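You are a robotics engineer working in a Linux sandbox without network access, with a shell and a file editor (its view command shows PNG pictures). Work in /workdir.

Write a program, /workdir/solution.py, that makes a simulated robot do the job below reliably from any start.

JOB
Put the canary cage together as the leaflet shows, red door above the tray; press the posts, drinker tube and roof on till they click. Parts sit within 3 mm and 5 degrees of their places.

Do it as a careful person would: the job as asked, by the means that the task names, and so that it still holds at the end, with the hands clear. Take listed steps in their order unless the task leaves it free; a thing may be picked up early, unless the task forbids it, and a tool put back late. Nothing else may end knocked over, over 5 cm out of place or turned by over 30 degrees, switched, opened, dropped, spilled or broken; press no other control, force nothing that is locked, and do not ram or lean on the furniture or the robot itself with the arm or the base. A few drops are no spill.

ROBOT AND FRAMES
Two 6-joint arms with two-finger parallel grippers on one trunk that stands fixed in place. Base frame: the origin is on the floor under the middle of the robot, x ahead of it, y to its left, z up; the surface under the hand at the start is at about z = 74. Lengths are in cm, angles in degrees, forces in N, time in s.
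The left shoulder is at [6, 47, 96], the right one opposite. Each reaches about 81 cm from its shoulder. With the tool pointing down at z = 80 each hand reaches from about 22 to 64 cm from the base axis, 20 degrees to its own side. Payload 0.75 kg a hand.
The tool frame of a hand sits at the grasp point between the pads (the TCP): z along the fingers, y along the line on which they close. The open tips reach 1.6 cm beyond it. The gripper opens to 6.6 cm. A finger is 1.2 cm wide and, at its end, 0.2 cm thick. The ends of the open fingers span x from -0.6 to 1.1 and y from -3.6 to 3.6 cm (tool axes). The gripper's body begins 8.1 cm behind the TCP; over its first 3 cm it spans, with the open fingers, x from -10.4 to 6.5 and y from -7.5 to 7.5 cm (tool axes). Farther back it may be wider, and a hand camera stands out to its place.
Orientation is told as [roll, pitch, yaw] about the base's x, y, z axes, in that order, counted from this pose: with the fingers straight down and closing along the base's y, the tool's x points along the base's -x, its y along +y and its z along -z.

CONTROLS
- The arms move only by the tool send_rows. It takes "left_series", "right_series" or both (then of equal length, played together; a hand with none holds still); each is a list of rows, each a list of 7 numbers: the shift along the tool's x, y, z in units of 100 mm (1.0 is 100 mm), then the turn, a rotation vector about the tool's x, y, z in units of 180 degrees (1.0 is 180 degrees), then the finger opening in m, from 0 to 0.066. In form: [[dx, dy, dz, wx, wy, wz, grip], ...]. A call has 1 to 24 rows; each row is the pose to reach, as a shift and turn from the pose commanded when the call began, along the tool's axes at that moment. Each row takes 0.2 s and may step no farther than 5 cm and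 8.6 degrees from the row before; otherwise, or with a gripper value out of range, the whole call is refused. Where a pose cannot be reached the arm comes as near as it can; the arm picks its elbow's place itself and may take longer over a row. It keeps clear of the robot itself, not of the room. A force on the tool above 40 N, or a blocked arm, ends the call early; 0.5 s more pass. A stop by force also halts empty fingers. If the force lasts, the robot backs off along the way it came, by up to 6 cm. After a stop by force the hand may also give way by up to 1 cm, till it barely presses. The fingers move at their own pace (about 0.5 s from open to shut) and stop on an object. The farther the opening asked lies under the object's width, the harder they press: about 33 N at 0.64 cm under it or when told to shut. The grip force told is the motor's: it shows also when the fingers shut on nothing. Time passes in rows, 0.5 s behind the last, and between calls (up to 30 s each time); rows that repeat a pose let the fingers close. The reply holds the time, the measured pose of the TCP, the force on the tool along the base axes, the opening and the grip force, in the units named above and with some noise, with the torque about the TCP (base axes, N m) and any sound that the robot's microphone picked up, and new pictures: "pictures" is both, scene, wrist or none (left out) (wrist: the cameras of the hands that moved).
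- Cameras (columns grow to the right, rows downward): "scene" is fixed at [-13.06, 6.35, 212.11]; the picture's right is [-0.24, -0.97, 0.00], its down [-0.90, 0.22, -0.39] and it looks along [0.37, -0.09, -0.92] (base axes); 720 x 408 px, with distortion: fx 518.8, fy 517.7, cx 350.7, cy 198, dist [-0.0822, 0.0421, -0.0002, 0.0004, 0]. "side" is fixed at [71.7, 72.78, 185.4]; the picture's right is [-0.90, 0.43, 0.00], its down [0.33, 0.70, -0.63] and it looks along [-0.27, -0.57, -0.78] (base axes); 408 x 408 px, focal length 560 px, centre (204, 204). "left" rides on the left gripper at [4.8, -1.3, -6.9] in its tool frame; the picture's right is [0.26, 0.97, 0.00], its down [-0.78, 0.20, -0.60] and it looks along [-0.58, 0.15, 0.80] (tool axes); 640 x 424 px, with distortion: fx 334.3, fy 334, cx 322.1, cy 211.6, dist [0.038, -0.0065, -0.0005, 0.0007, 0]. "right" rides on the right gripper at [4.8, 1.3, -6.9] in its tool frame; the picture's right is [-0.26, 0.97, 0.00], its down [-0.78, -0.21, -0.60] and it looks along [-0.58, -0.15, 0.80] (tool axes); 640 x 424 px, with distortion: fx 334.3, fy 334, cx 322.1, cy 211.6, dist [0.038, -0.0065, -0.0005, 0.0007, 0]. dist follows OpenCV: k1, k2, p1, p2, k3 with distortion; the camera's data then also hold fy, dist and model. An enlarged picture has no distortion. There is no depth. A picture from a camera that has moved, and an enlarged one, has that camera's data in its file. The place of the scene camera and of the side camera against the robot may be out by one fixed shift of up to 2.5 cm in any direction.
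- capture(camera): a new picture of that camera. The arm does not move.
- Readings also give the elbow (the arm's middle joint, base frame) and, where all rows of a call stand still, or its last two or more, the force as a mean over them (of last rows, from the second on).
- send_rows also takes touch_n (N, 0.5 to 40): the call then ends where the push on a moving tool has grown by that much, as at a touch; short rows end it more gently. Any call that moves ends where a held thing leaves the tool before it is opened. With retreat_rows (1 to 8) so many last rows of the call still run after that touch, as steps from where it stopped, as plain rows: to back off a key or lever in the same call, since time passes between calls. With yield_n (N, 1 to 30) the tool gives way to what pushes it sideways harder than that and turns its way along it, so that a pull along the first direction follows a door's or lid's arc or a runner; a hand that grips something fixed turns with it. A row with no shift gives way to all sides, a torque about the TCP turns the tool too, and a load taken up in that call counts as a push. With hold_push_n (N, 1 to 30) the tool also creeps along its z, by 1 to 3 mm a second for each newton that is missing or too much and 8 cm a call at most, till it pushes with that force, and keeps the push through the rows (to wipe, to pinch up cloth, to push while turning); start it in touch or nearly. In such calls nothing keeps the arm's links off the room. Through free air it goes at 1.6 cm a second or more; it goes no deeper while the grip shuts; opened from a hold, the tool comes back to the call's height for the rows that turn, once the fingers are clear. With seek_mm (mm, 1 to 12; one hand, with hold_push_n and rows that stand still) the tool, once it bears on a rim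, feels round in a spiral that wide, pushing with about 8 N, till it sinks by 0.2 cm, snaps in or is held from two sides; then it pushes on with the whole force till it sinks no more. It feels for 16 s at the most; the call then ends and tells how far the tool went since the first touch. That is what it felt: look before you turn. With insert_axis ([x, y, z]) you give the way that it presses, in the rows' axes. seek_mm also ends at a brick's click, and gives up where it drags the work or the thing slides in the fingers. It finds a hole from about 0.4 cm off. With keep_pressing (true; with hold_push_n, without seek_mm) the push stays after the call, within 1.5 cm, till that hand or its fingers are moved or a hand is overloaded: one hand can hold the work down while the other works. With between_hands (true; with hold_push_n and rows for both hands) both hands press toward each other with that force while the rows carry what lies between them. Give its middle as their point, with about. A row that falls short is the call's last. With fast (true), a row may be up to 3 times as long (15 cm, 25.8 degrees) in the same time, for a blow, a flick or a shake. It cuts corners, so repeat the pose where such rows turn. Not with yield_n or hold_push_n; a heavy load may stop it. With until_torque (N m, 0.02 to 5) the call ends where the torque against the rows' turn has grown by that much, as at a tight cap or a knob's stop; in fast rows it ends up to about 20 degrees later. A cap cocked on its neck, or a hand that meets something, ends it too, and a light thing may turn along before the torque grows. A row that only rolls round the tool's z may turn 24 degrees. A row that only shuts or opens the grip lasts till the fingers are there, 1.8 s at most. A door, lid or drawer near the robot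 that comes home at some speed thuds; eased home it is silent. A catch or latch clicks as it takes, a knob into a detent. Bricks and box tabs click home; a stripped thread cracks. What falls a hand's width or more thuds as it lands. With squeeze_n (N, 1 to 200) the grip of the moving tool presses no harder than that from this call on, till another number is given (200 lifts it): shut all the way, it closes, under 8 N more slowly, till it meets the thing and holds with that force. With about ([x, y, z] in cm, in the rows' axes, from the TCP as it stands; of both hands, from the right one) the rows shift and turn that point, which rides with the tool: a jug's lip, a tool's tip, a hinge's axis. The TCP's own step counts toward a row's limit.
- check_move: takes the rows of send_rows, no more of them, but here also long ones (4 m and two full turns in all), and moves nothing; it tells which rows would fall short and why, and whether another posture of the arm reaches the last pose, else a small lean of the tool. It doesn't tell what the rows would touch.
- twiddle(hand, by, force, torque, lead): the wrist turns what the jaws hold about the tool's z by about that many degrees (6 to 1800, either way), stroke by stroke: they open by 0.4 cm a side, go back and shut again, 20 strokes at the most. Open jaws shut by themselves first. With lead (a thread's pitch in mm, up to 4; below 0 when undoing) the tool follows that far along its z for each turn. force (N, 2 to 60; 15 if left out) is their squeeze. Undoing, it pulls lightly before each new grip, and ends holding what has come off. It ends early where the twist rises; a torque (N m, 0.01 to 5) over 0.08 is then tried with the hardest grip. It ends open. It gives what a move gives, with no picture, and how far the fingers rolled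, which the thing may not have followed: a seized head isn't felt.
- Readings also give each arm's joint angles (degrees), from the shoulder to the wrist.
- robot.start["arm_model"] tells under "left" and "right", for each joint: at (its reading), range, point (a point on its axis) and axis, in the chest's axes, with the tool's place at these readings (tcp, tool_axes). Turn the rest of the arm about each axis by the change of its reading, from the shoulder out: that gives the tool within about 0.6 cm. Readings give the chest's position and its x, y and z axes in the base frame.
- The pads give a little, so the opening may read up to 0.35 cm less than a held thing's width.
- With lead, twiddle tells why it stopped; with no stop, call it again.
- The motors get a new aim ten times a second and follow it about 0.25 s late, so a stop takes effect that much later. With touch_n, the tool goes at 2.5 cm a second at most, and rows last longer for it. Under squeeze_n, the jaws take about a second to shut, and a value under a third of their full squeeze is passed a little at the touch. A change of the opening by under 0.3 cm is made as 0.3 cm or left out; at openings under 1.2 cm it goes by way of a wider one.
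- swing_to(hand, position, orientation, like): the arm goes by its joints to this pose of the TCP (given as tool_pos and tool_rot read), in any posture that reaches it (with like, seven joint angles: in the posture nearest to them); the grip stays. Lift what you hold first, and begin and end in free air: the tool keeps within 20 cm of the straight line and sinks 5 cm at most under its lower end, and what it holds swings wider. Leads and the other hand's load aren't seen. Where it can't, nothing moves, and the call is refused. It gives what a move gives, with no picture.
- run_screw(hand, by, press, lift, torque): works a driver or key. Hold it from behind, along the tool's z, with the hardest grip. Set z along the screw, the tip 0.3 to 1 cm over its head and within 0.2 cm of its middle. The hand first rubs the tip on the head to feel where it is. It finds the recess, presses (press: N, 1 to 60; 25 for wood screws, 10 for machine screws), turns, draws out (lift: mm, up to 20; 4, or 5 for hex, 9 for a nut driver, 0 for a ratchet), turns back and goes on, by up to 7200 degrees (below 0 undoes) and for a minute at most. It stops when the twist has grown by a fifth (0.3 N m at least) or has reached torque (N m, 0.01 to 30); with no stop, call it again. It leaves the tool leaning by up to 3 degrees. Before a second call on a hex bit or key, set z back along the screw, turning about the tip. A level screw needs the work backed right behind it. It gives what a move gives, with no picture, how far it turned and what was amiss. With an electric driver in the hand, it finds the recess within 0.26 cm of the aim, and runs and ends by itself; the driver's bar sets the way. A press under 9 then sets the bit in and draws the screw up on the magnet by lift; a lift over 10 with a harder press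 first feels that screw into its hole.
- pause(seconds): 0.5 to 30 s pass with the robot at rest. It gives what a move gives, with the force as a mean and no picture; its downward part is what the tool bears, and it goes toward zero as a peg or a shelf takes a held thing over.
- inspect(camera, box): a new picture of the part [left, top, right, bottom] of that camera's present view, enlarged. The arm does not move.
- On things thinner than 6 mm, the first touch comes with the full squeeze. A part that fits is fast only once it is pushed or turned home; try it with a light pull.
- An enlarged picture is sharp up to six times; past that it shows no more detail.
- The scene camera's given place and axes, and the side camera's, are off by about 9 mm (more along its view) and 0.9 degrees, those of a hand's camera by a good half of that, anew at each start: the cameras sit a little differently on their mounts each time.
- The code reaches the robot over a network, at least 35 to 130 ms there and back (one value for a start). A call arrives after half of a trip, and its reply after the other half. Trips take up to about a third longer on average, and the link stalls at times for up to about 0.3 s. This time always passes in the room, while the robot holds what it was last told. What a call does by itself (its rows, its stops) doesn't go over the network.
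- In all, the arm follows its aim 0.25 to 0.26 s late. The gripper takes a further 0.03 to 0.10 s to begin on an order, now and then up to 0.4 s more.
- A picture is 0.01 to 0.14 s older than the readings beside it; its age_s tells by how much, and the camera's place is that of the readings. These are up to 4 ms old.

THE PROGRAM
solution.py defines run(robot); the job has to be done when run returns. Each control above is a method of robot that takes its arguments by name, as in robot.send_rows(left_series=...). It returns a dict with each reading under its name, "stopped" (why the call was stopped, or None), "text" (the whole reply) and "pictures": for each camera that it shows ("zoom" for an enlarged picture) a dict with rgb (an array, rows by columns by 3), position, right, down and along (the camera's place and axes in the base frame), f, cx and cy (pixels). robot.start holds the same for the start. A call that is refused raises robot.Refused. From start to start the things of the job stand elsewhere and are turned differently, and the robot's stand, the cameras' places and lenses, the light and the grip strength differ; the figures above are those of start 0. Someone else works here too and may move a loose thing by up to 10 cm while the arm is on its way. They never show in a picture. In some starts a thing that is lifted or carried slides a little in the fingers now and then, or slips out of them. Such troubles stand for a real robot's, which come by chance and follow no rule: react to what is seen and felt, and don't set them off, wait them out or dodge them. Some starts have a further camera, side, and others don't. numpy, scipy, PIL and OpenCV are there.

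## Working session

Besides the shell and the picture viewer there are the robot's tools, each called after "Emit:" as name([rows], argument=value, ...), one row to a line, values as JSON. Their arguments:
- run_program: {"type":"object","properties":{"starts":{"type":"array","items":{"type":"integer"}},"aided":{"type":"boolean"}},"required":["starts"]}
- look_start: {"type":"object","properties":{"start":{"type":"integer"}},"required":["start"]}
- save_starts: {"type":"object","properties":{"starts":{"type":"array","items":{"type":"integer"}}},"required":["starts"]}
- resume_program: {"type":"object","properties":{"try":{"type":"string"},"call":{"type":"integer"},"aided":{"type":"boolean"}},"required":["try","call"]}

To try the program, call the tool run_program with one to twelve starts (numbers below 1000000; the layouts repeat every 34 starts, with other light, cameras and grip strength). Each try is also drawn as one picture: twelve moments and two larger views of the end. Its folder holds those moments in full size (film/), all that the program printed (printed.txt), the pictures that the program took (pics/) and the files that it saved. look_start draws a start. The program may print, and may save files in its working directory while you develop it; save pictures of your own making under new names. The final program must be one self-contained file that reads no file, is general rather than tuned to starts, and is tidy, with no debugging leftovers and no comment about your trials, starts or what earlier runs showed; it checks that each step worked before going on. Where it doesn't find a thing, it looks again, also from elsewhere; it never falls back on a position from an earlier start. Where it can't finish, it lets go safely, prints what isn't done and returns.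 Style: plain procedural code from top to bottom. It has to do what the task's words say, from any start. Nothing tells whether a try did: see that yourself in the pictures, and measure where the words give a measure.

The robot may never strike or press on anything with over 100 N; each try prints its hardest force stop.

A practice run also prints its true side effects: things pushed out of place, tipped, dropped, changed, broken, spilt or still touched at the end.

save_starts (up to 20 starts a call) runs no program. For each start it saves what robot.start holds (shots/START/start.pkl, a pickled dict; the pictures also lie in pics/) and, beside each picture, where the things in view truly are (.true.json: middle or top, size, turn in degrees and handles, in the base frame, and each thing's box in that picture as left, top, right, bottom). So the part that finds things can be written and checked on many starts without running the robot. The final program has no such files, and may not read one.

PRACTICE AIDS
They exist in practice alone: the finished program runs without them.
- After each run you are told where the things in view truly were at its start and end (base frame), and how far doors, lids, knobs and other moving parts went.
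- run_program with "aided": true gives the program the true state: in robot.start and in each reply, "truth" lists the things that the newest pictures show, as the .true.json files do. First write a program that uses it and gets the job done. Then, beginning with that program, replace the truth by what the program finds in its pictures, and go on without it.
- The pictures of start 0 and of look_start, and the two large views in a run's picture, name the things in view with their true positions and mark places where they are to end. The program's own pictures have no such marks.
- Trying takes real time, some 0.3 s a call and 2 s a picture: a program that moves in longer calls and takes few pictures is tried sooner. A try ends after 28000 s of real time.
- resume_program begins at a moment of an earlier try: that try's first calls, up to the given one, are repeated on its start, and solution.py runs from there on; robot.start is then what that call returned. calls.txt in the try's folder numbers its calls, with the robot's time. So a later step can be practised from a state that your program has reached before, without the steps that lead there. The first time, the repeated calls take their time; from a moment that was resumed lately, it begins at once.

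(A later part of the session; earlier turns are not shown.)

```bash
cd /workdir/dev; cat src/j_hands.py src/k_sites.py
```

```text
# ---------------------------------------------------------------- taking up, passing on and putting down

def centre_of(name):
    return apply(pose_of(name), middle_of(SHAPES[kind_of(name)]))


def size_of(name):
    return radius_of(SHAPES[kind_of(name)]) + 1.5


def glance(camera, name, least=0.45, wary=False):
    return sight(take_picture(camera, centre_of(name), size_of(name)), name, least, wary=wary)


def go_to(hand, pose):
    q = joints_for(hand, pose)
    if q is None:
        raise Trouble(f"a place is out of the {hand} arm's reach")
    travel(hand, q)


def find_again(name, hand):
    """Seeks a thing that doesn't show: from where the hand stands, and else all over the table.

    If it turns up in its old place, it only shows faintly from here, and less is asked of the next looks."""
    rack = things[name]["parent"]
    sought = rack if rack in RACKED and not glance(hand, rack) else name
    before = pose_of(name)
    forget(sought)
    if not spot([take_picture(hand)], sought, pose_of(sought)[:3, 3], 13):
        find(sought)
    if gap(before, pose_of(name))[0] < 1.5:
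        state.faint.add(name)


def approach(hand, name, grasp, width):
    """Brings the open hand before a part and makes sure of where that is. False if the plan no longer fits."""
    pose, room = pose_of(name), close_room(hand, centre_of(name), name)
    opening = next((w for w in (width + 2.2, width + 1.7) if w < 6.6 and way_cost(hand, [pose @ grasp], w, room) < 1), width + 1.2)
    off = inv(pose) @ way_off(hand, pose @ grasp, opening, room)[1]
    far = blend(grasp, off, 1.8)
    reserve(hand, pose @ np.array([far, grasp]))
    arms[hand]["grip"] = min(opening, 6.6)
    go_to(hand, pose @ (far if way_cost(hand, [pose @ far], opening, room) < 1 else off))
    seen = glance(hand, name)
    if gap(pose, pose_of(name))[1] > 30:
        return False, off
    if not seen:
        unsettle(name)
    spots = [(pose_of(name) @ grasp)[:3, 3]]
    axes = np.diag([0.7, 1, 0.7]) @ (pose_of(name) @ grasp)[:3, :3].T
    slide(hand, pose_of(name) @ off)
    movers = [OTHER[hand]] if arms[OTHER[hand]]["holds"] is None else []
    looks = measure([name], hand, spots, size_of(name), 0.16, movers, axes, 3)[name]
    seen = any(looks) or seen and glance(hand, name, 0.3) is not False
    if not seen and holder_of(name) is None:
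        find_again(name, hand)
    elif not seen:
        raise Astray(name)
    room = close_room(hand, centre_of(name), name)
    return gap(pose, pose_of(name))[0] < 1.5 and gap(pose, pose_of(name))[1] < 12 and seen \
        and way_cost(hand, [pose_of(name) @ grasp], width + 1.0, {**room, "tight": 0}) < np.inf, off


def grip(hand, name, grasp, width):
    """Shuts the fingers on a part; their pads centre it and turn it to their faces."""
    off = untwist(inv(pose_of(hand)) @ pose_of(name) @ grasp)
    set_grip(hand, 0, 2)
    log("grip", hand, name, "width %.2f of %.2f" % (arms[hand]["width"], width), "off", off * [1, 1, 1, 57, 57, 57])
    if not max(width - 0.6, 0.35 * width) < arms[hand]["width"] < width + 0.45:
        set_grip(hand, width + 1.2)
        return False
    cov = spread((0.15, 0.06, 0.15), (0.7, 2, 0.7), grasp) + spread(0, (0, 0, 4 * (name in ("foot", "cuttlebone"))))
    put_thing(name, hand, twist(off * [1, 0, 1, 0, 1, 0]) @ inv(grasp), cov)
    arms[hand].update(holds=name, span=width)
    return True


def let_go(hand, name):
    """Opens the fingers and draws the hand back from a part."""
    arm, room = arms[hand], {**close_room(hand, pose_of(hand)[:3, 3], name), "tight": -0.3}
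    opening = next((w for w in (arm["span"] + 1.6, arm["span"] + 1.1) if way_cost(hand, [pose_of(hand)], w, room) < 1), arm["span"] + 0.7)
    set_grip(hand, opening, 2)
    arm["holds"] = None
    slide(hand, way_off(hand, pose_of(hand), opening, room)[1], 1.2, free=False)
    arm["needs"] = []


def take_hold(hand, name, grasp, width):
    """Grips a part where it is. False if that has to be planned anew."""
    ready, off = approach(hand, name, grasp, width)
    if not ready:
        return False
    settle(hand, pose_of(name) @ off, 0.25)
    slide(hand, pose_of(name) @ grasp, 1.2)
    settle(hand, pose_of(name) @ grasp, 0.15, tries=2)
    if grip(hand, name, grasp, width):
        return True
    slide(hand, pose_of(name) @ off)
    unsettle(name)
    return False


def pick(hand, name, grasp, width):
    """Takes a part up, or from the other hand. False if that has to be planned anew."""
    giver = things[name]["parent"]
    if not take_hold(hand, name, grasp, width):
        return False
    if giver in HANDS:
        let_go(giver, name)
    else:
        if giver in things:
            loosen(giver, (0.1, 0.1, 0), (0, 0, 0.4))
        slide(hand, lift_of(name, pose_of(name)) @ inv(things[name]["pose"]), 1.0, free=False)
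    arms[hand]["needs"] = []
    glance(hand, name)
    return True


def put_down(hand, name, pose):
    """Sets the held part on the table, or on the grille."""
    back = inv(things[name]["pose"])
    reserve(hand, [lift_of(name, pose) @ back, pose @ back])
    go_to(hand, lift_of(name, pose) @ back)
    slide(hand, shift(z=0.6) @ pose @ back)
    slide(hand, shift(z=-0.25) @ pose @ back, 0.3, free=False)
    rest = max(rests_of(kind_of(name)), key=lambda rest: rest[2, :3] @ pose[2, :3])
    put_thing(name, None, shift(*(pose_of(name) - pose)[:2, 3]) @ pose, spread((0.4, 0.4, 0.04), (0.15, 0.15, 3), inv(rest)))
    let_go(hand, name)
    on_grille = apply(pose, SHAPES[kind_of(name)]["corners"])[:, 2].min() > TABLE + 1
    if glance(hand, name) is False and not on_grille and not glance("scene", name):
        find_again(name, hand)


def fetch(name, routes, against="base"):
    """Gets a part into a hand so that it can go along one of the routes, and gives the hand and that route.

    Without routes, the part is only set aside."""
    stops = 0
    for _ in range(9):
        plan = plan_for(name, None if routes is None else pose_of(against) @ routes,
                        9.0 + 8 * stops + 3 * (holder_of(name) is not None))
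        log("plan", name, {k: np.round(v[:3, 3], 1) if k == "stop" else round(float(v[0]), 1) if "hold" in k else v for k, v in plan.items()})
        if plan["cost"] == np.inf:
            raise OutOfReach(name)
        hand = plan["hand"]
        if holder_of(name) != hand:
            pick(hand, name, *plan["hold"][1:])
        elif "stop" not in plan:
            return hand, routes[plan["route"]]
        elif plan["stop"][2, 3] < TABLE + 10:
            put_down(hand, name, plan["stop"])
            if routes is None:
                return None
            stops += 1
        else:
            park(OTHER[hand])
            go_to(hand, plan["stop"] @ plan["hold"][1])
            stops += pick(OTHER[hand], name, *plan["new hold"][1:])
    raise Trouble(f"the {kind_of(name)} could not be taken up")


def lay_down(hand):
    """Lowers what a hand holds, just as it is, over a bare spot of the table and lets go of it there."""
    name, load = arms[hand]["holds"], load_of(hand)
    low = apply(DOWN, np.vstack([load, hand_shape(6.6)["corners"]]))[:, 2].min()
    for spot in nearest(bare_spots(name), 35, 0.6 * SHOULDER[hand][1]):
        tool = shift(*spot + (0, 0, 0.1 - low)) @ DOWN
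        if way_cost(hand, [tool, shift(z=4) @ tool], 6.6, close_room(hand, spot, name)) < 1:
            go_to(hand, shift(z=4) @ tool)
            slide(hand, tool, 0.5, free=False)
            lose(name)
            return let_go(hand, name)
    raise Trouble(f"there is no room to put the {kind_of(name)} down")


def empty_hands():
    for hand in HANDS:
        if arms[hand]["holds"] and not has_lost(hand):
            try:
                set_aside(arms[hand]["holds"])
            except OutOfReach:
                lay_down(hand)


# ---------------------------------------------------------------- where the cage is built

SMALL = ("cuttlebone", "foot", "tube", "feeder 1", "feeder 2")
FLOOR_PLAN = surface_points([box((-11.4, 11.4), (-7.4, 7.4), (0, 1), GREEN)], 1.5)
ROOM_FOR = {"grille": FLOOR_PLAN, "tray": np.vstack([FLOOR_PLAN, surface_points([box((-9, 9), (-24.5, -7.4), (0, 1), GREEN)], 1.5)])}


def plan_of(name):
    """A thing, with all that is on it, as seen from above."""
    return cKDTree(np.vstack([apply(pose_of(kin), things[kin]["shape"]["cloud"]) for kin in family_of(name) if things[kin]["shape"]])[:, :2])


def on_table(points):
    return state.table[tuple(cells_of(points).T)].min() > 0.5


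def can_stand(pose):
    """Whether the base can be set down at a pose: on the table, and clear of the robot's deck."""
    floor = apply(pose, FLOOR_PLAN)
    return on_table(floor) and floor[:, 0].min() > DECK_EDGE + 0.6


def movable():
    """The small parts on the table that a hand can get at."""
    return [name for name in loose(SMALL) if any(holds_on(hand, name) for hand in HANDS)]


def site_for_cage():
    """The pose, door towards the robot, at which both arms reach best and least has to be moved out of the way."""
    options, small = [], movable()
    clouds = {name: plan_of(name) for name in loose(things) if name not in ("base", "grille", "tray")}
    for x, y, yaw in itertools.product((33, 34, 36, 38, 40, 42), range(-6, 7, 2), (-100, -90, -80)):
        pose = shift(x, y, TABLE) @ turn("z", yaw)
        floor = apply(pose, FLOOR_PLAN)
        cost = ((x - 35) / 3.5) ** 2 + ((y + 1) / 4) ** 2 + ((yaw + 90) / 15) ** 2 + 100 * (not can_stand(pose))
        for name, cloud in clouds.items():
            near = cloud.query(floor[:, :2])[0].min()
            if name in small:
                cost += (2.5 if name == "cuttlebone" else 0.7) * (near < 7)
            else:
                cost += 3 * max((3 if name == "post rack" else 2.5) - near, 0) ** 2
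        options.append((cost, len(options), pose))
    return min(options)[2]


@lru_cache(maxsize=None)
def push_tools():
    """Poses of the tool in which the foremost corner of the shut fingers, along y, lies at the origin."""
    tools = [turn("z", aside) @ turn("x", tilt) @ DOWN @ turn("z", spin) @ shift(-0.14, 0, -1.6)
             for aside in (-30, 0, 30) for tilt in (0, 20, 30, 40, 60) for spin in (0, 90, 180, 270)]
    tips = [point for point in hand_shape(0.0)["corners"] if point[2] > 1]
    return np.array([shift(y=-apply(tool, tips)[:, 1].max()) @ tool for tool in tools])


def pushes(base, spots):
    """Ways for shut fingers to push along the base's y axis, with their leading corner passing through some spots."""
    return np.array([base @ shift(*spot) for spot in spots]) @ push_tools()[:, None]


def tray_pushes(base, out):
    return pushes(base, [(0, -11 - out, 4.5), (0, -11 - out, 0.9), (0, -9.1, 0.9)])


def best_push(name, ways):
    """The cost, the hand and the way of the best push on a part."""
    best = np.inf, None, None
    for hand in HANDS:
        costs, room = way_strain(hand, ways), {**close_room(hand, ways[0, 1, :3, 3], name), "tight": 0}
        for k in np.argsort(costs):
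            if costs[k] < best[0] and (cost := costs[k] + way_cost(hand, ways[k], 0.0, room)) < best[0]:
                best = cost, hand, ways[k]
    return best


def seating_cost(name, holds):
    """What it costs at the least to bring a part to its seat with one of the holds that each hand has on it."""
    routes = pose_of("base") @ routes_to(name, SEATS[name][0])
    return min([np.inf] + [found[0] for hand in HANDS for found in seatings(hand, name, routes, holds[hand])])


def cost_at(pose, name, holds):
    """What it would cost to put the grille or the tray in, with the base at a pose."""
    things["base"]["pose"] = pose
    cost = best_push(name, tray_pushes(pose, 8.2))[0] if name == "tray" else 0
    direct = seating_cost(name, holds) if cost < np.inf else 0
    return cost + (direct if direct < 7 else min(direct, 7 + seating_cost(name, dict.fromkeys(HANDS, grasps_of(name)))))


def site_for(name):
    """The pose of the base at which the grille or the tray goes in with least ado, if possible with room to spare."""
    now, small, holds = pose_of("base"), movable(), {hand: holds_on(hand, name) for hand in HANDS}
    options = []
    for pose in [now] + [shift(x, y, TABLE) @ turn("z", yaw) for x, y, yaw in
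                         itertools.product(range(30, 49, 3), range(-18, 13, 3), range(120, 271, 15))]:
        cost = 0 if pose is now else 2 + gap(now, pose)[0] / 20 + gap(now, pose)[1] / 200 + abs(wrap(yaw_of(pose) + 90)) / 200
        if name == "tray":
            cost += min(way_strain(hand, tray_pushes(pose, 8.2)).min() for hand in HANDS)
        if (name != "tray" or on_table(apply(pose, [(0, -13, 0)]))) and (pose is now or can_stand(pose)):
            options.append((cost, len(options), pose))
    clouds = {other: plan_of(other) for other in loose(things) if other != "base"}
    best, kept = (np.inf, None), {other: thing.copy() for other, thing in things.items()}
    for cost, _, pose in sorted(options):
        if cost > best[0] - 0.5:
            break
        floor, near = ({other: cloud.query(apply(pose, points)[:, :2])[0].min() for other, cloud in clouds.items()}
                       for points in (FLOOR_PLAN, ROOM_FOR[name]))
        if pose is not now and floor.get(name, 9) < 1.5 or any(near[other] < 1.5 for other in clouds if other not in (name, *small)):
            continue
        for other in small:
            if near[other] < 3:
                cost += 2.5 if other == "cuttlebone" else 0.5
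                forget(other)
        more = cost_at(pose, name, holds)
        if cost + more < best[0] and pose is not now:
            more = min(cost_at(shift(-1) @ pose, name, holds), more + 6)
        things["base"]["pose"] = now
        if cost + more < best[0] and (pose is now or plan_for("base", routes_to("base", pose), 30.0)["cost"] < np.inf):
            best = cost + more, pose
        for other, thing in kept.items():
            things[other].update(thing)
    log("site cost", name, best[0])
    if best[1] is None:
        raise Trouble(f"there is no room to put the {name} in")
    return best[1]


def make_room(points, wide):
    """Sets aside the small parts that stand near some points."""
    for name in movable():
        if plan_of(name).query(points[:, :2])[0].min() < wide:
            set_aside(name)


def clear_around(name):
    """Helps the arms to get at a part on the table: small parts near it are set aside, or else the part itself."""
    around = apply(pose_of(name), SHAPES[kind_of(name)]["cloud"])
    near = [other for other in movable() if other != name and plan_of(other).query(around[:, :2])[0].min() < 5]
    state.keep_free = np.vstack([state.keep_free, around])
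    for other in near or {name} & set(SMALL):
        try:
            set_aside(other)
        except OutOfReach:
            empty_hands()


def bring_over(name, hand):
    """Puts a part down on an arm's own side, with its front towards that arm."""
    spots, rest = nearest(bare_spots(name), 30, 0.65 * SHOULDER[hand][1])[:5], rests_of(kind_of(name))[0]
    poses = [shift(*spot) @ turn("z", np.degrees(np.arctan2(*(spot - SHOULDER[hand])[1::-1])) - 90) @ rest for spot in spots]
    hand, route = fetch(name, np.array([[lift_of(name, pose), pose] for pose in poses]), None)
    put_down(hand, name, route[-1])


def move_base(site, within):
    if np.greater(gap(site, pose_of("base")), (within, 4 * within)).any():
        hand, _ = fetch("base", routes_to("base", site), None)
        put_down(hand, "base", site)


# ---------------------------------------------------------------- bringing the panels within reach

def rack_along(pivot, angle):
    """The poses through which the panel rack goes as it swings about a point on its long axis."""
    steps = np.linspace(0, angle, int(abs(angle) / 4) + 2)
    return np.array([pose_of("panel rack") @ shift(pivot) @ turn("z", step) @ shift(-pivot) for step in steps])


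def rack_handle(pivot, angle):
    """The best hold by which to swing the rack: (cost, hand, the end panel farther from the pivot, grasp, width)."""
    name = "end panel 1" if pivot > 0 else "end panel 2"
    way = rack_along(pivot, angle) @ things[name]["pose"]
    options = [(cost + way_strain(hand, way @ grasp), hand, name, grasp, width) for hand in HANDS
               if things[name]["parent"] == "panel rack" for cost, grasp, width in holds_on(hand, name)]
    return min(options, key=lambda option: option[0], default=(np.inf,))


def swing_rack(pivot, angle):
    """Drags the rack round by an end panel, which stays in its slot."""
    rack, floor = things["panel rack"], np.vstack([apply(pose, SHAPES["panel rack"]["cloud"]) for pose in rack_along(pivot, angle)])
    state.keep_free = np.vstack([state.keep_free, floor])
    make_room(floor, 1.5)
    for _ in range(4):
        cost, *handle = rack_handle(pivot, angle)
        if cost < np.inf and take_hold(*handle):
            break
    else:
        raise Trouble("the panel rack can't be moved")
    hand, name = handle[:2]
    way, tool = rack_along(pivot, angle), inv(pose_of("panel rack")) @ pose_of(hand)
    put_thing(name, "panel rack", tool @ things[name]["pose"], spread((0.8, 0.05, 0.04), (2, 0.2, 0.3)))
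    arms[hand]["holds"] = None
    follow(hand, list(np.linspace(*solve_joints(hand, way[:2] @ tool), 3)[1:]) + list(solve_joints(hand, way[2:] @ tool)), False)
    rack["pose"] = way[-1]
    loosen("panel rack", (0.8, 0.6, 0), (0, 0, 4))
    let_go(hand, name)
    measure(["panel rack", *left_in("panel rack")], "base", [centre_of(name), centre_of("panel rack")], 17, 0.25, [hand])


def bring_rack_near(name):
    """Swings the rack, no farther than it takes, if a panel in it is out of easy reach."""
    rack = things["panel rack"]
    others = [plan_of(other) for other in loose(things) if other != "panel rack" and other not in SMALL]
    now, best = rack["pose"], (np.inf, 0, 0)
    for pivot, angle in [(0, 0)] + [(s * pivot, s * angle) for angle in range(8, 45, 6) for pivot in (10, 7, 14) for s in (1, -1)]:
        cost = (1.5 + abs(angle) / 12 + abs(abs(pivot) - 10) / 6) * bool(angle)
        if cost < best[0]:
            rack["pose"] = goal = rack_along(pivot, angle)[-1]
            cost += seating_cost(name, {hand: holds_on(hand, name) for hand in HANDS})
            rack["pose"] = now
            if angle and cost < best[0]:
                near = min(cloud.query(apply(goal, SHAPES["panel rack"]["cloud"])[:, :2])[0].min() for cloud in others)
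                cost += 3 * max(2 - near, 0) + 0.3 * rack_handle(pivot, angle)[0]
            best = min(best, (cost, pivot, angle))
    log("rack", best)
    if best[2]:
        state.rack_home = state.rack_home or (now, best[1])
        swing_rack(*best[1:])


def put_rack_back():
    """Swings the rack back to about where it stood."""
    for part in (0.9, 0.65, 0.45) if state.rack_home else ():
        home, pivot = state.rack_home
        angle = part * wrap(yaw_of(home) - yaw_of(pose_of("panel rack")))
        log("rack back", gap(home, pose_of("panel rack")))
        if np.greater(gap(home, pose_of("panel rack")), (3.2, 20)).any() and rack_handle(pivot, angle)[0] < 3:
            swing_rack(pivot, angle)
```

```bash
cd /workdir/dev; cat src/l_seat.py src/m_run.py
```

```text
# ---------------------------------------------------------------- seating a part
# A job names a part, its hand, its seat on a host (mostly the base) and the ground, which is the host or what the
# host sits on. A step is a pose against that seat.

# The points of a part that have to meet their place, how much each axis of the seat matters, and how closely (cm).
FITS = {"grille": ([(x, y, 0) for x in (-8.9, 8.9) for y in (-5.1, 5.1)], (1, 1, 0.5), 0.13),
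        "tray": ([(-8.3, 7.4, 0.7), (8.3, 7.4, 0.7)], (0.8, 0.3, 1), 0.1), "post": ([(0, 0, -1.7)], (1, 1, 0.4), 0.06),
        "clip panel": ([(-9.5, 0, 0), (9.5, 0, 0)], (1, 1, 0.3), 0.1), "door panel": ([(-9.5, 0, 0), (9.5, 0, 0)], (1, 1, 0.3), 0.1),
        "end panel": ([(-5.5, 0, 0), (5.5, 0, 0)], (1, 1, 0.3), 0.1), "perch": ([(0, -5.6, 0), (0, 5.6, 0)], (0.6, 1, 0.4), 0.1),
        "cuttlebone": ([(0, 0, -3.5)], (0.6, 1, 0.4), 0.1), "foot": ([(0, 2.1, 1.6), (0, 3.8, 3)], (1, 1, 0.6), 0.08),
        "feeder": ([(-1.6, 1.7, 3), (1.6, 1.7, 3)], (1, 1, 0.5), 0.09), "tube": ([(0, 0, 0)], (1, 1, 0.4), 0.06),
        "roof": ([(x, y, 0) for x in (-10, 10) for y in (-6, 6)], (1, 1, 0.4), 0.08)}


def seat_of(job):
    return pose_of(job.host) @ job.seat


def tool_for(job, step):
    return seat_of(job) @ step @ job.twin @ inv(things[job.name]["pose"])


def step_of(job):
    return inv(seat_of(job)) @ pose_of(job.name) @ inv(job.twin)


def lead(job, step, pace=1.0, free=False):
    """Takes the part to a step. Gives how far from it the part's tips stay, along the seat's axes."""
    if not slide(job.hand, tool_for(job, step), pace, free=free):
        raise Trouble(f"the {job.kind} was stopped")
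    tips = FITS[job.kind][0]
    miss = (apply(step_of(job), tips) - apply(step, tips)).mean(0)
    log("  lead", step[:3, 3], "miss", miss, "force", arms[job.hand]["force"], "width", arms[job.hand]["width"], true_error(job.name))
    return miss


def see_held(job):
    """Sees how the held part lies against its host, and gives whether it showed."""
    tips, weights, tolerance = FITS[job.kind]
    spots = apply(pose_of(job.name) @ inv(job.twin), tips)
    radius = norm(spots - spots.mean(0), axis=1).max() * 0.7 + 5
    axes = np.diag(weights) @ seat_of(job)[:3, :3].T
    seen = measure([job.name, job.host, job.ground], job.host, spots, radius, tolerance, [OTHER[job.hand]], axes, 5)
    for name in (job.name, job.ground):
        if seen[name].count(False) > 1 and True not in seen[name]:
            raise Astray(name)
    return True in seen[job.name]


def doubt_hold(job):
    """Allows for the part having slid in the fingers, which is mostly downwards."""
    loosen(job.name, (0.1, 0.1, 0.5), 0)
    loosen(job.name, 0, (0.3, 1.5, 0.3), inv(things[job.name]["pose"]))


def line_up(job, step):
    """Brings the held part closely to a step."""
    tips, weights, tolerance = FITS[job.kind]
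    glance(job.hand, job.name)
    see_held(job)
    lead(job, step, free=True)
    settle(job.hand, tool_for(job, step), 1.2 * tolerance, apply(things[job.name]["pose"] @ inv(job.twin), tips),
           np.diag(weights) @ seat_of(job)[:3, :3].T)


def clicked():
    return "snap" in state.heard or "click" in state.heard


def press_home(job):
    """Presses the part straight down, harder each time, till it clicks; what slides in the fingers is followed up."""
    for _ in range(2):
        aside = np.zeros(3)
        for force in (14, 21, 27, 33):
            path = line_to(job.hand, tool_for(job, shift(*aside)), 0.4)
            give = give_for(job.hand, np.array([0, 0, -force]), seat_of(job)[:3, 3])
            done = follow(job.hand, path + path[-1:] * 2, False, give, 2)
            log("  press", force, step_of(job)[:3, 3], "force", arms[job.hand]["force"], state.heard)
            aside[:2] = np.clip(aside[:2] - 0.6 * apply(step_of(job), FITS[job.kind][0]).mean(0)[:2], -0.3, 0.3)
            if clicked() and (job.kind != "roof" or force > 30) or not done:
                break
        follow(job.hand, [joints_now(job.hand)] * 2, False)
        if clicked():
            return
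        loosen(job.name, 0.4, 3)
        see_held(job)
    raise Trouble(f"the {job.kind} does not click")


def enter(job, above, inside):
    """Lines the part up over an opening and lowers it in; where it meets the rim, it goes up and looks again."""
    for _ in range(4):
        line_up(job, above)
        if lead(job, inside, 0.3)[2] < 0.45 or job.kind == "post" and clicked():
            return
        lead(job, shift(z=1) @ above)
        doubt_hold(job)
        loosen(job.ground, (0.15, 0.15, 0), (0, 0, 0.6))
    raise Trouble(f"the {job.kind} does not go in")


def lay_grille(job):
    """The grille goes down tilted, one corner first and into the base's corner; the walls then guide its edges."""
    enter(job, job.way[1], job.way[2])
    loosen("base", (0.3, 0.3, 0), (0, 0, 1))
    lead(job, shift(*step_of(job)[:2, 3], -0.1), 0.4)


def start_tray(job):
    lead(job, shift(0, -13.6, 0.9), free=True)
    line_up(job, shift(0, -13.1, 0.17))
    lead(job, shift(0, -11, 0.15), 0.4)
    lead(job, shift(0, -8.2, -0.15), 0.6)


def push(name, ways):
    """Pushes a part with shut fingers along the best of some ways, and draws the hand back."""
    _, hand, way = best_push(name, ways)
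    if hand is None:
        raise Trouble(f"the {name} can't be pushed home")
    way = inv(pose_of("base")) @ way
    reserve(hand, pose_of("base") @ way)
    arms[hand]["grip"] = 0.0
    go_to(hand, pose_of("base") @ way[0])
    sight(take_picture(hand), "base")
    slide(hand, pose_of("base") @ way[1], 1.0)
    measure(["base"], hand, [(pose_of("base") @ way[2])[:3, 3]], 12, 0.12, (), pose_of("base")[:3, 1:3].T, 2)
    settle(hand, pose_of("base") @ way[1], 0.15, tries=2)
    slide(hand, pose_of("base") @ way[2], 0.5, free=False)
    log("pushed", name, (inv(pose_of("base")) @ pose_of(hand) - way[2])[:3, 3], arms[hand]["force"])
    for back in ((0, -1.2, 0.4), (0, -2.5, 5)):
        slide(hand, pose_of("base") @ shift(*back) @ way[2], 1.0, free=False)
    arms[hand]["needs"] = []
    loosen("base", (0.3, 0.4, 0), (0, 0, 1.5))


def tray_out():
    """Sees how far the tray stands out of its place: about where it is thought to be, or else all along its slot."""
    home = SEATS["tray"][0]
    for pose, within in ((things["tray"]["pose"], 0.8), (home @ shift(y=-4), 3)):
        put_thing("tray", "base", pose, spread((0.1, within, 0.06), 0.4))
        knob, along = apply(pose_of("tray"), [(0, -6.4, 1)]), pose_of("base")[:3, 1:2].T
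        if True in measure(["tray", "base"], "base", knob, 10 + within, 0.07, HANDS, along)["tray"]:
            log("tray out", home[1, 3] - things["tray"]["pose"][1, 3], true_error("tray"))
            return home[1, 3] - things["tray"]["pose"][1, 3]
    raise Astray("tray")


def close_tray():
    """Pushes the tray in by its knob, till the base gives way a little, and looks whether it is home."""
    for tolerance in (0.14, 0.16, 0.2, 0.24, 0.28):
        out = tray_out()
        ways = tray_pushes(pose_of("base"), out)
        if out < tolerance or out < 0.28 and best_push("tray", ways)[1] is None:
            return
        push("tray", ways)
        put_thing("tray", "base", SEATS["tray"][0], spread(0.2, 0.4))
    raise Trouble("the tray is not home")


def right_cuttlebone():
    """The cuttlebone is let go leaning; a push on its top, as far as the wires, stands it upright."""
    push("cuttlebone", pushes(pose_of("base"), [(0, 1.8, 21), (0, 3, 14.9), (0, 5, 14.9)]))


def set_post(job):
    enter(job, shift(z=2.1), shift(z=0.8))
    if not clicked():
        press_home(job)


def slide_panel(job):
    """Slides a panel down between its posts. Where it stops short, it binds or has slid in the fingers."""
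    enter(job, shift(z=15.6), shift(z=12.8))
    for depth in (0.2, 0.5, 0.8):
        high = lead(job, shift(z=-depth), 1.0)[2] - depth
        if high < 0.25:
            return
        lead(job, shift(z=high + 1))
        doubt_hold(job)
        see_held(job)
    raise Trouble(f"the {job.kind} does not slide down")


def lower_into_cage(job):
    line_up(job, job.way[0])
    for step in job.way[1:-2]:
        lead(job, step, 1.0, free=True)
    line_up(job, job.way[-2])
    lead(job, job.way[-1], 0.4)


def centre(hand, name, seat):
    """Moves a held part that hangs in a window sideways, to the window's middle; where it sticks, it is led farther."""
    axis, step = (pose_of("base") @ seat)[:3, 0], 0.0
    measure([name, "base"], "base", [centre_of(name)], 7, 0.05, [OTHER[hand]], axis[None], 3)
    for _ in range(6):
        off = (centre_of(name) - (pose_of("base") @ seat)[:3, 3]) @ axis
        log("  centre", name, "%.2f" % off, true_error(name))
        if abs(off) < 0.06:
            return
        step = np.clip(off + 0.5 * step * (step * off > 0), -0.45, 0.45)
        slide(hand, shift(*-step * axis) @ pose_of(hand), 0.3, free=False)


def hang(job):
    """The part goes in till it meets the panel, and down along it. A look shows whether its hook is behind the sill."""
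    tips = FITS[job.kind][0]
    for more in (0.25, 0.35, 0.5):
        line_up(job, job.way[0])
        lead(job, shift(y=more) @ job.way[1], 0.4)
        lead(job, shift(0, more - 0.1, 0.05), 0.3)
        loosen(job.name, 0.12, (4, 1, 2), shift(*middle_of(SHAPES[job.kind])))
        loosen("base", (more, more, 0), (0, 0, 1))
        seen = see_held(job)
        miss = (apply(step_of(job), tips) - tips).mean(0)
        log("  hung", seen, miss, true_error(job.name))
        if seen and miss[1] > -0.35 and miss[2] < 0.45:
            return centre(job.hand, job.name, job.seat)
        withdraw(job)
    raise Trouble(f"the {job.kind} does not hook on")


def press_tube(job):
    """The press shifts the foot in its window, so the tube then brings it back to the middle."""
    enter(job, shift(z=1.2), shift(z=0.3))
    press_home(job)
    put_thing("foot", job.hand, inv(pose_of(job.hand)) @ pose_of("foot"), spread(0.2, 2))
    try:
        slide(job.hand, shift(z=0.3) @ pose_of(job.hand), 0.3, free=False)
        centre(job.hand, "foot", SEATS["foot"][0])
    finally:
        put_thing("foot", "base", SEATS["foot"][0], spread(0.2, 2))


def press_roof(job):
    enter(job, shift(z=1.5), shift(z=0.4))
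    press_home(job)


SEATING = {"grille": lay_grille, "tray": start_tray, "post": set_post, "clip panel": slide_panel, "door panel": slide_panel,
           "end panel": slide_panel, "perch": lower_into_cage, "cuttlebone": lower_into_cage, "foot": hang, "feeder": hang,
           "tube": press_tube, "roof": press_roof}


def is_seated(job):
    """Looks whether a part that has been let go sits in its place; if it seems not to, takes a closer look."""
    corners = SHAPES[job.kind]["corners"]
    for tolerance in (0.16, 0.08):
        spots = apply(pose_of(job.name), [corners.min(0), corners.max(0)])
        seen = measure([job.name, job.host, "base"], job.host, spots, size_of(job.name) + 1, tolerance, HANDS)[job.name]
        off = norm(apply(step_of(job), corners) - corners, axis=1).max()
        log("seated?", job.name, seen, "off %.2f" % off, untwist(step_of(job)) * [1, 1, 1, 57, 57, 57], true_error(job.name))
        if True in seen and off < 0.6:
            return True
        loosen(job.name, 0.4, 3, shift(*middle_of(SHAPES[job.kind])))
    return False


def withdraw(job):
    """Takes the held part back from where it is to the start of its way."""
    for step in job.way[::-1]:
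        if norm(step[:3, 3]) > norm(step_of(job)[:3, 3]) + 0.3:
            slide(job.hand, tool_for(job, step), 1.0, free=False)


def bring(name, host, seat, ways):
    """Fetches a part and takes it to the start of one of the ways to its seat. Gives the job."""
    routes = routes_to(kind_of(name), seat, ways)
    begun = [np.less(gap(pose_of(host) @ route[-1], pose_of(name)), (4, 20)).all() for route in routes]
    hand, route = fetch(name, routes[begun] if any(begun) else routes, host)
    twin = inv(seat @ ways[0][-1]) @ route[-1]
    job = SimpleNamespace(name=name, kind=kind_of(name), hand=hand, host=host, ground=things[host]["parent"] or host,
                          seat=seat, twin=twin, way=inv(seat) @ route @ inv(twin))
    checkpoint("held " + name)
    reserve(hand, [tool_for(job, step) for step in job.way])
    if any(begun):
        withdraw(job)
    go_to(hand, tool_for(job, job.way[0]))
    return job


def place(job, seating):
    """Seats the held part and lets go of it; after a mishap, the part is drawn back instead."""
    doubt_hold(job)
    loosen(job.ground, (0.05, 0.05, 0), (0, 0, 0.2))
    sight(take_picture(job.hand), job.ground)
    state.heard = ""
    try:
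        seating(job)
    except Trouble:
        if not has_lost(job.hand):
            withdraw(job)
        raise
    loosen(job.ground, (0.15, 0.15, 0), (0, 0, 0.6))
    last = job.way[-1] if job.kind == "tray" else shift()
    put_thing(job.name, job.host, job.seat @ last @ job.twin, spread(0.25, 2, shift(*middle_of(SHAPES[job.kind]))))
    let_go(job.hand, job.name)


def fit(name, seat):
    """Puts a part in its place on the cage. A click shows that it is home, or else a look."""
    kind = kind_of(name)
    job = bring(name, "foot" if kind == "tube" else "base", seat, WAYS[kind])
    place(job, SEATING[kind])
    if kind == "cuttlebone":
        right_cuttlebone()
    if not (tray_out() < 10.5 if kind == "tray" else kind in ("post", "tube", "roof") or is_seated(job)):
        raise Trouble(f"the {kind} is not in its place")
    state.seated[name] = seat @ job.twin
    if kind == "post" or "panel" in kind:
        things["base"]["shape"] = SHAPES["base"] = combine(SHAPES["base"], SHAPES[kind], seat @ job.twin)
        forget(name)


def put_in_rack(name):
    job = bring(name, *HOMES[name], WAYS["post"])
    place(job, lambda job: enter(job, shift(z=2.7), shift()))
    loosen(name, 0, (5, 0, 0), shift(z=-2 * (name == "cuttlebone")))
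    glance(job.hand, name)


def set_aside(name):
    """Puts a part out of the way: into a rack if it doesn't stand well on the table, and else where there is room."""
    if name in HOMES:
        with suppress(OutOfReach):
            return put_in_rack(name)
    elif name in SMALL:
        with suppress(OutOfReach):
            return fetch(name, None)
        return bring_over(name, max(HANDS, key=lambda hand: norm(centre_of(name) - SHOULDER[hand])))
    return fetch(name, None)


# ---------------------------------------------------------------- the job

def get_ready():
    for hand in HANDS:
        take_aim(hand)
        run_path(hand, [raised(joints_now(hand), 15), rest_angles(hand)])
    missing = survey()
    for hand in HANDS:
        calibrate(hand)
        park(hand)
    for name in missing:
        find(name)
    state.site = site_for_cage()
    state.keep_free = apply(state.site, FLOOR_PLAN)


def stand_for(name):
    """Moves the base, if need be, to where the grille or the tray can be put in."""
    site = site_for(name)
    log("site", name, site[:3, 3], yaw_of(site), "moved", gap(site, pose_of("base")), "cage site", state.site[:3, 3])
    needed = apply(site, ROOM_FOR[name])
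    state.keep_free = np.vstack([needed, apply(state.site, FLOOR_PLAN)])
    if name == "tray" or gap(site, pose_of("base"))[0] > 0:
        make_room(needed, 3)
    move_base(site, 0.7)


def stand_for_cage():
    """Moves the base to its site. While it is still low, each arm gets a feeder within its reach."""
    site = site_for_cage()
    state.keep_free = np.vstack([apply(pose, FLOOR_PLAN) for pose in (site, pose_of("base"))])
    make_room(apply(site, FLOOR_PLAN), 7)
    move_base(site, np.clip(pose_of("base")[0, 3] - 32.5, 0.3, 1.5))
    state.keep_free = apply(pose_of("base"), FLOOR_PLAN)
    for hand in HANDS:
        name = min(("feeder 1", "feeder 2"), key=lambda name: norm(centre_of(name) - SHOULDER[hand]))
        if norm(centre_of(name) - SHOULDER[hand]) > 55:
            bring_over(name, hand)
    close_tray()


def fitting_cost(name, seat):
    routes = pose_of("base") @ routes_to(kind_of(name), seat)
    plan = plan_for(name, routes, np.inf if kind_of(name) == "post" else 9.0)
    return min(plan["cost"], 60) + 0.001 * norm(centre_of(name) - routes[0, -1, :3, 3])


def choose(kind):
    """The next part of a kind, and its seat: the farthest free seat comes first, with the part that suits it best."""
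    names = [name for name in things if kind_of(name) == kind and name not in state.seated]
    taken = [pose[:3, 3] for name, pose in state.seated.items() if kind_of(name) == kind]
    seats = [seat for seat in SEATS[kind] if all(norm(seat[:3, 3] - place) > 3 for place in taken)]
    spots = (pose_of("base") @ np.array(seats))[:, :3, 3]
    seat = seats[np.argmax(spots[:, 0] + 0.2 * norm(spots - centre_of(names[0]), axis=1))]
    return min(names, key=lambda name: fitting_cost(name, seat)) if len(names) > 1 else names[0], seat


def fit_next(kind):
    """Fits one more part of a kind; after a mishap, it is the same part for the same seat."""
    name, seat = state.task = state.task or choose(kind)
    if kind in ("grille", "tray") and things[name]["parent"] is None:
        stand_for(name)
    if things[name]["parent"] == "perch rack":
        glance("scene", "perch rack", wary=True)
    if kind in ("clip panel", "door panel") and things[name]["parent"] == "panel rack":
        bring_rack_near(name)
    fit(name, seat)


def check_table():
    """Looks from above whether the loose things still are where they were, and seeks those that are not."""
    astray = []
    for y in (-35, 20):
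        pic = take_picture("scene", (42, y, TABLE), 32)
        names = [name for name in loose(things) if name not in RACKED and (centre_of(name)[1] < -8) == (y < 0)]
        astray += [name for name in names if sight(pic, name, 0.35) is False]
    for name in astray:
        if glance("scene", name, 0.35) is False:
            draw_back()
            if glance("scene", name, 0.35) is False:
                forget(name)
    for name, thing in things.items():
        if thing["shape"] is None and thing["parent"] is None and "camera" not in name:
            find(name)


def recover(trouble):
    """After a mishap: gives up what has fallen for lost, doubts what did not show, and frees the empty hands."""
    for hand, arm in arms.items():
        arm["needs"] = []
        if has_lost(hand):
            name, arm["holds"] = arm["holds"], None
            lose(name)
    for hand, arm in arms.items():
        if arm["holds"] is None:
            if clearance(hand, joints_now(hand), room_for(hand)) < 1:
                slide(hand, shift(z=2) @ pose_of(hand) @ shift(z=-3), free=False)
            park(hand)
    if isinstance(trouble, Astray):
        unsettle(trouble.args[0])
        state.faint.add(trouble.args[0])
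    if isinstance(trouble, OutOfReach) and trouble.args[0] in loose(things):
        forget(trouble.args[0])
        state.fallen.discard(trouble.args[0])


def finish():
    close_tray()
    for hand in HANDS:
        park(hand, 60)


STEPS = ["ready", "grille", "tray", "tray home", "cage site", *["post"] * 4, "clip panel", "door panel", "rack",
         "end panel", "end panel", "perch", "perch", "cuttlebone", "foot", "feeder", "feeder", "tube", "roof", "finish"]
CHORES = {"ready": get_ready, "tray home": close_tray, "cage site": stand_for_cage,
          "rack": put_rack_back, "finish": finish}


def do_step(step):
    """Does a step of the job, and tries it again after a mishap."""
    trouble, state.task, state.faint = None, None, set()
    for attempt in range(5):
        try:
            if trouble:
                print(f"{step}: {trouble}; trying again")
                recover(trouble)
            if trouble and step != "ready" or step not in ("ready", "tray home", "rack", "finish"):
                check_table()
            if isinstance(trouble, OutOfReach) and trouble.args[0] in loose(things):
                empty_hands()
                clear_around(trouble.args[0])
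            elif isinstance(trouble, OutOfReach) or step in ("grille", "tray") and attempt == 2:
                empty_hands()
            return CHORES[step]() if step in CHORES else fit_next(step)
        except (Trouble, state.robot.Refused) as error:
            trouble = error
            checkpoint("trouble")
    raise trouble


def give_up():
    """Puts down what the hands hold, and draws them back."""
    for hand in HANDS:
        try:
            empty_hands()
            park(hand, 60)
        except (Trouble, state.robot.Refused) as trouble:
            print(f"The {hand} hand stays where it is: {trouble}")


def run(robot):
    begin(robot)
    for done, step in enumerate(STEPS):
        try:
            do_step(step)
        except Exception as trouble:
            give_up()
            print(f"Stopped: {trouble}. Not done: {', '.join(STEPS[done:])}")
            return
    print("The cage is put together.")
```

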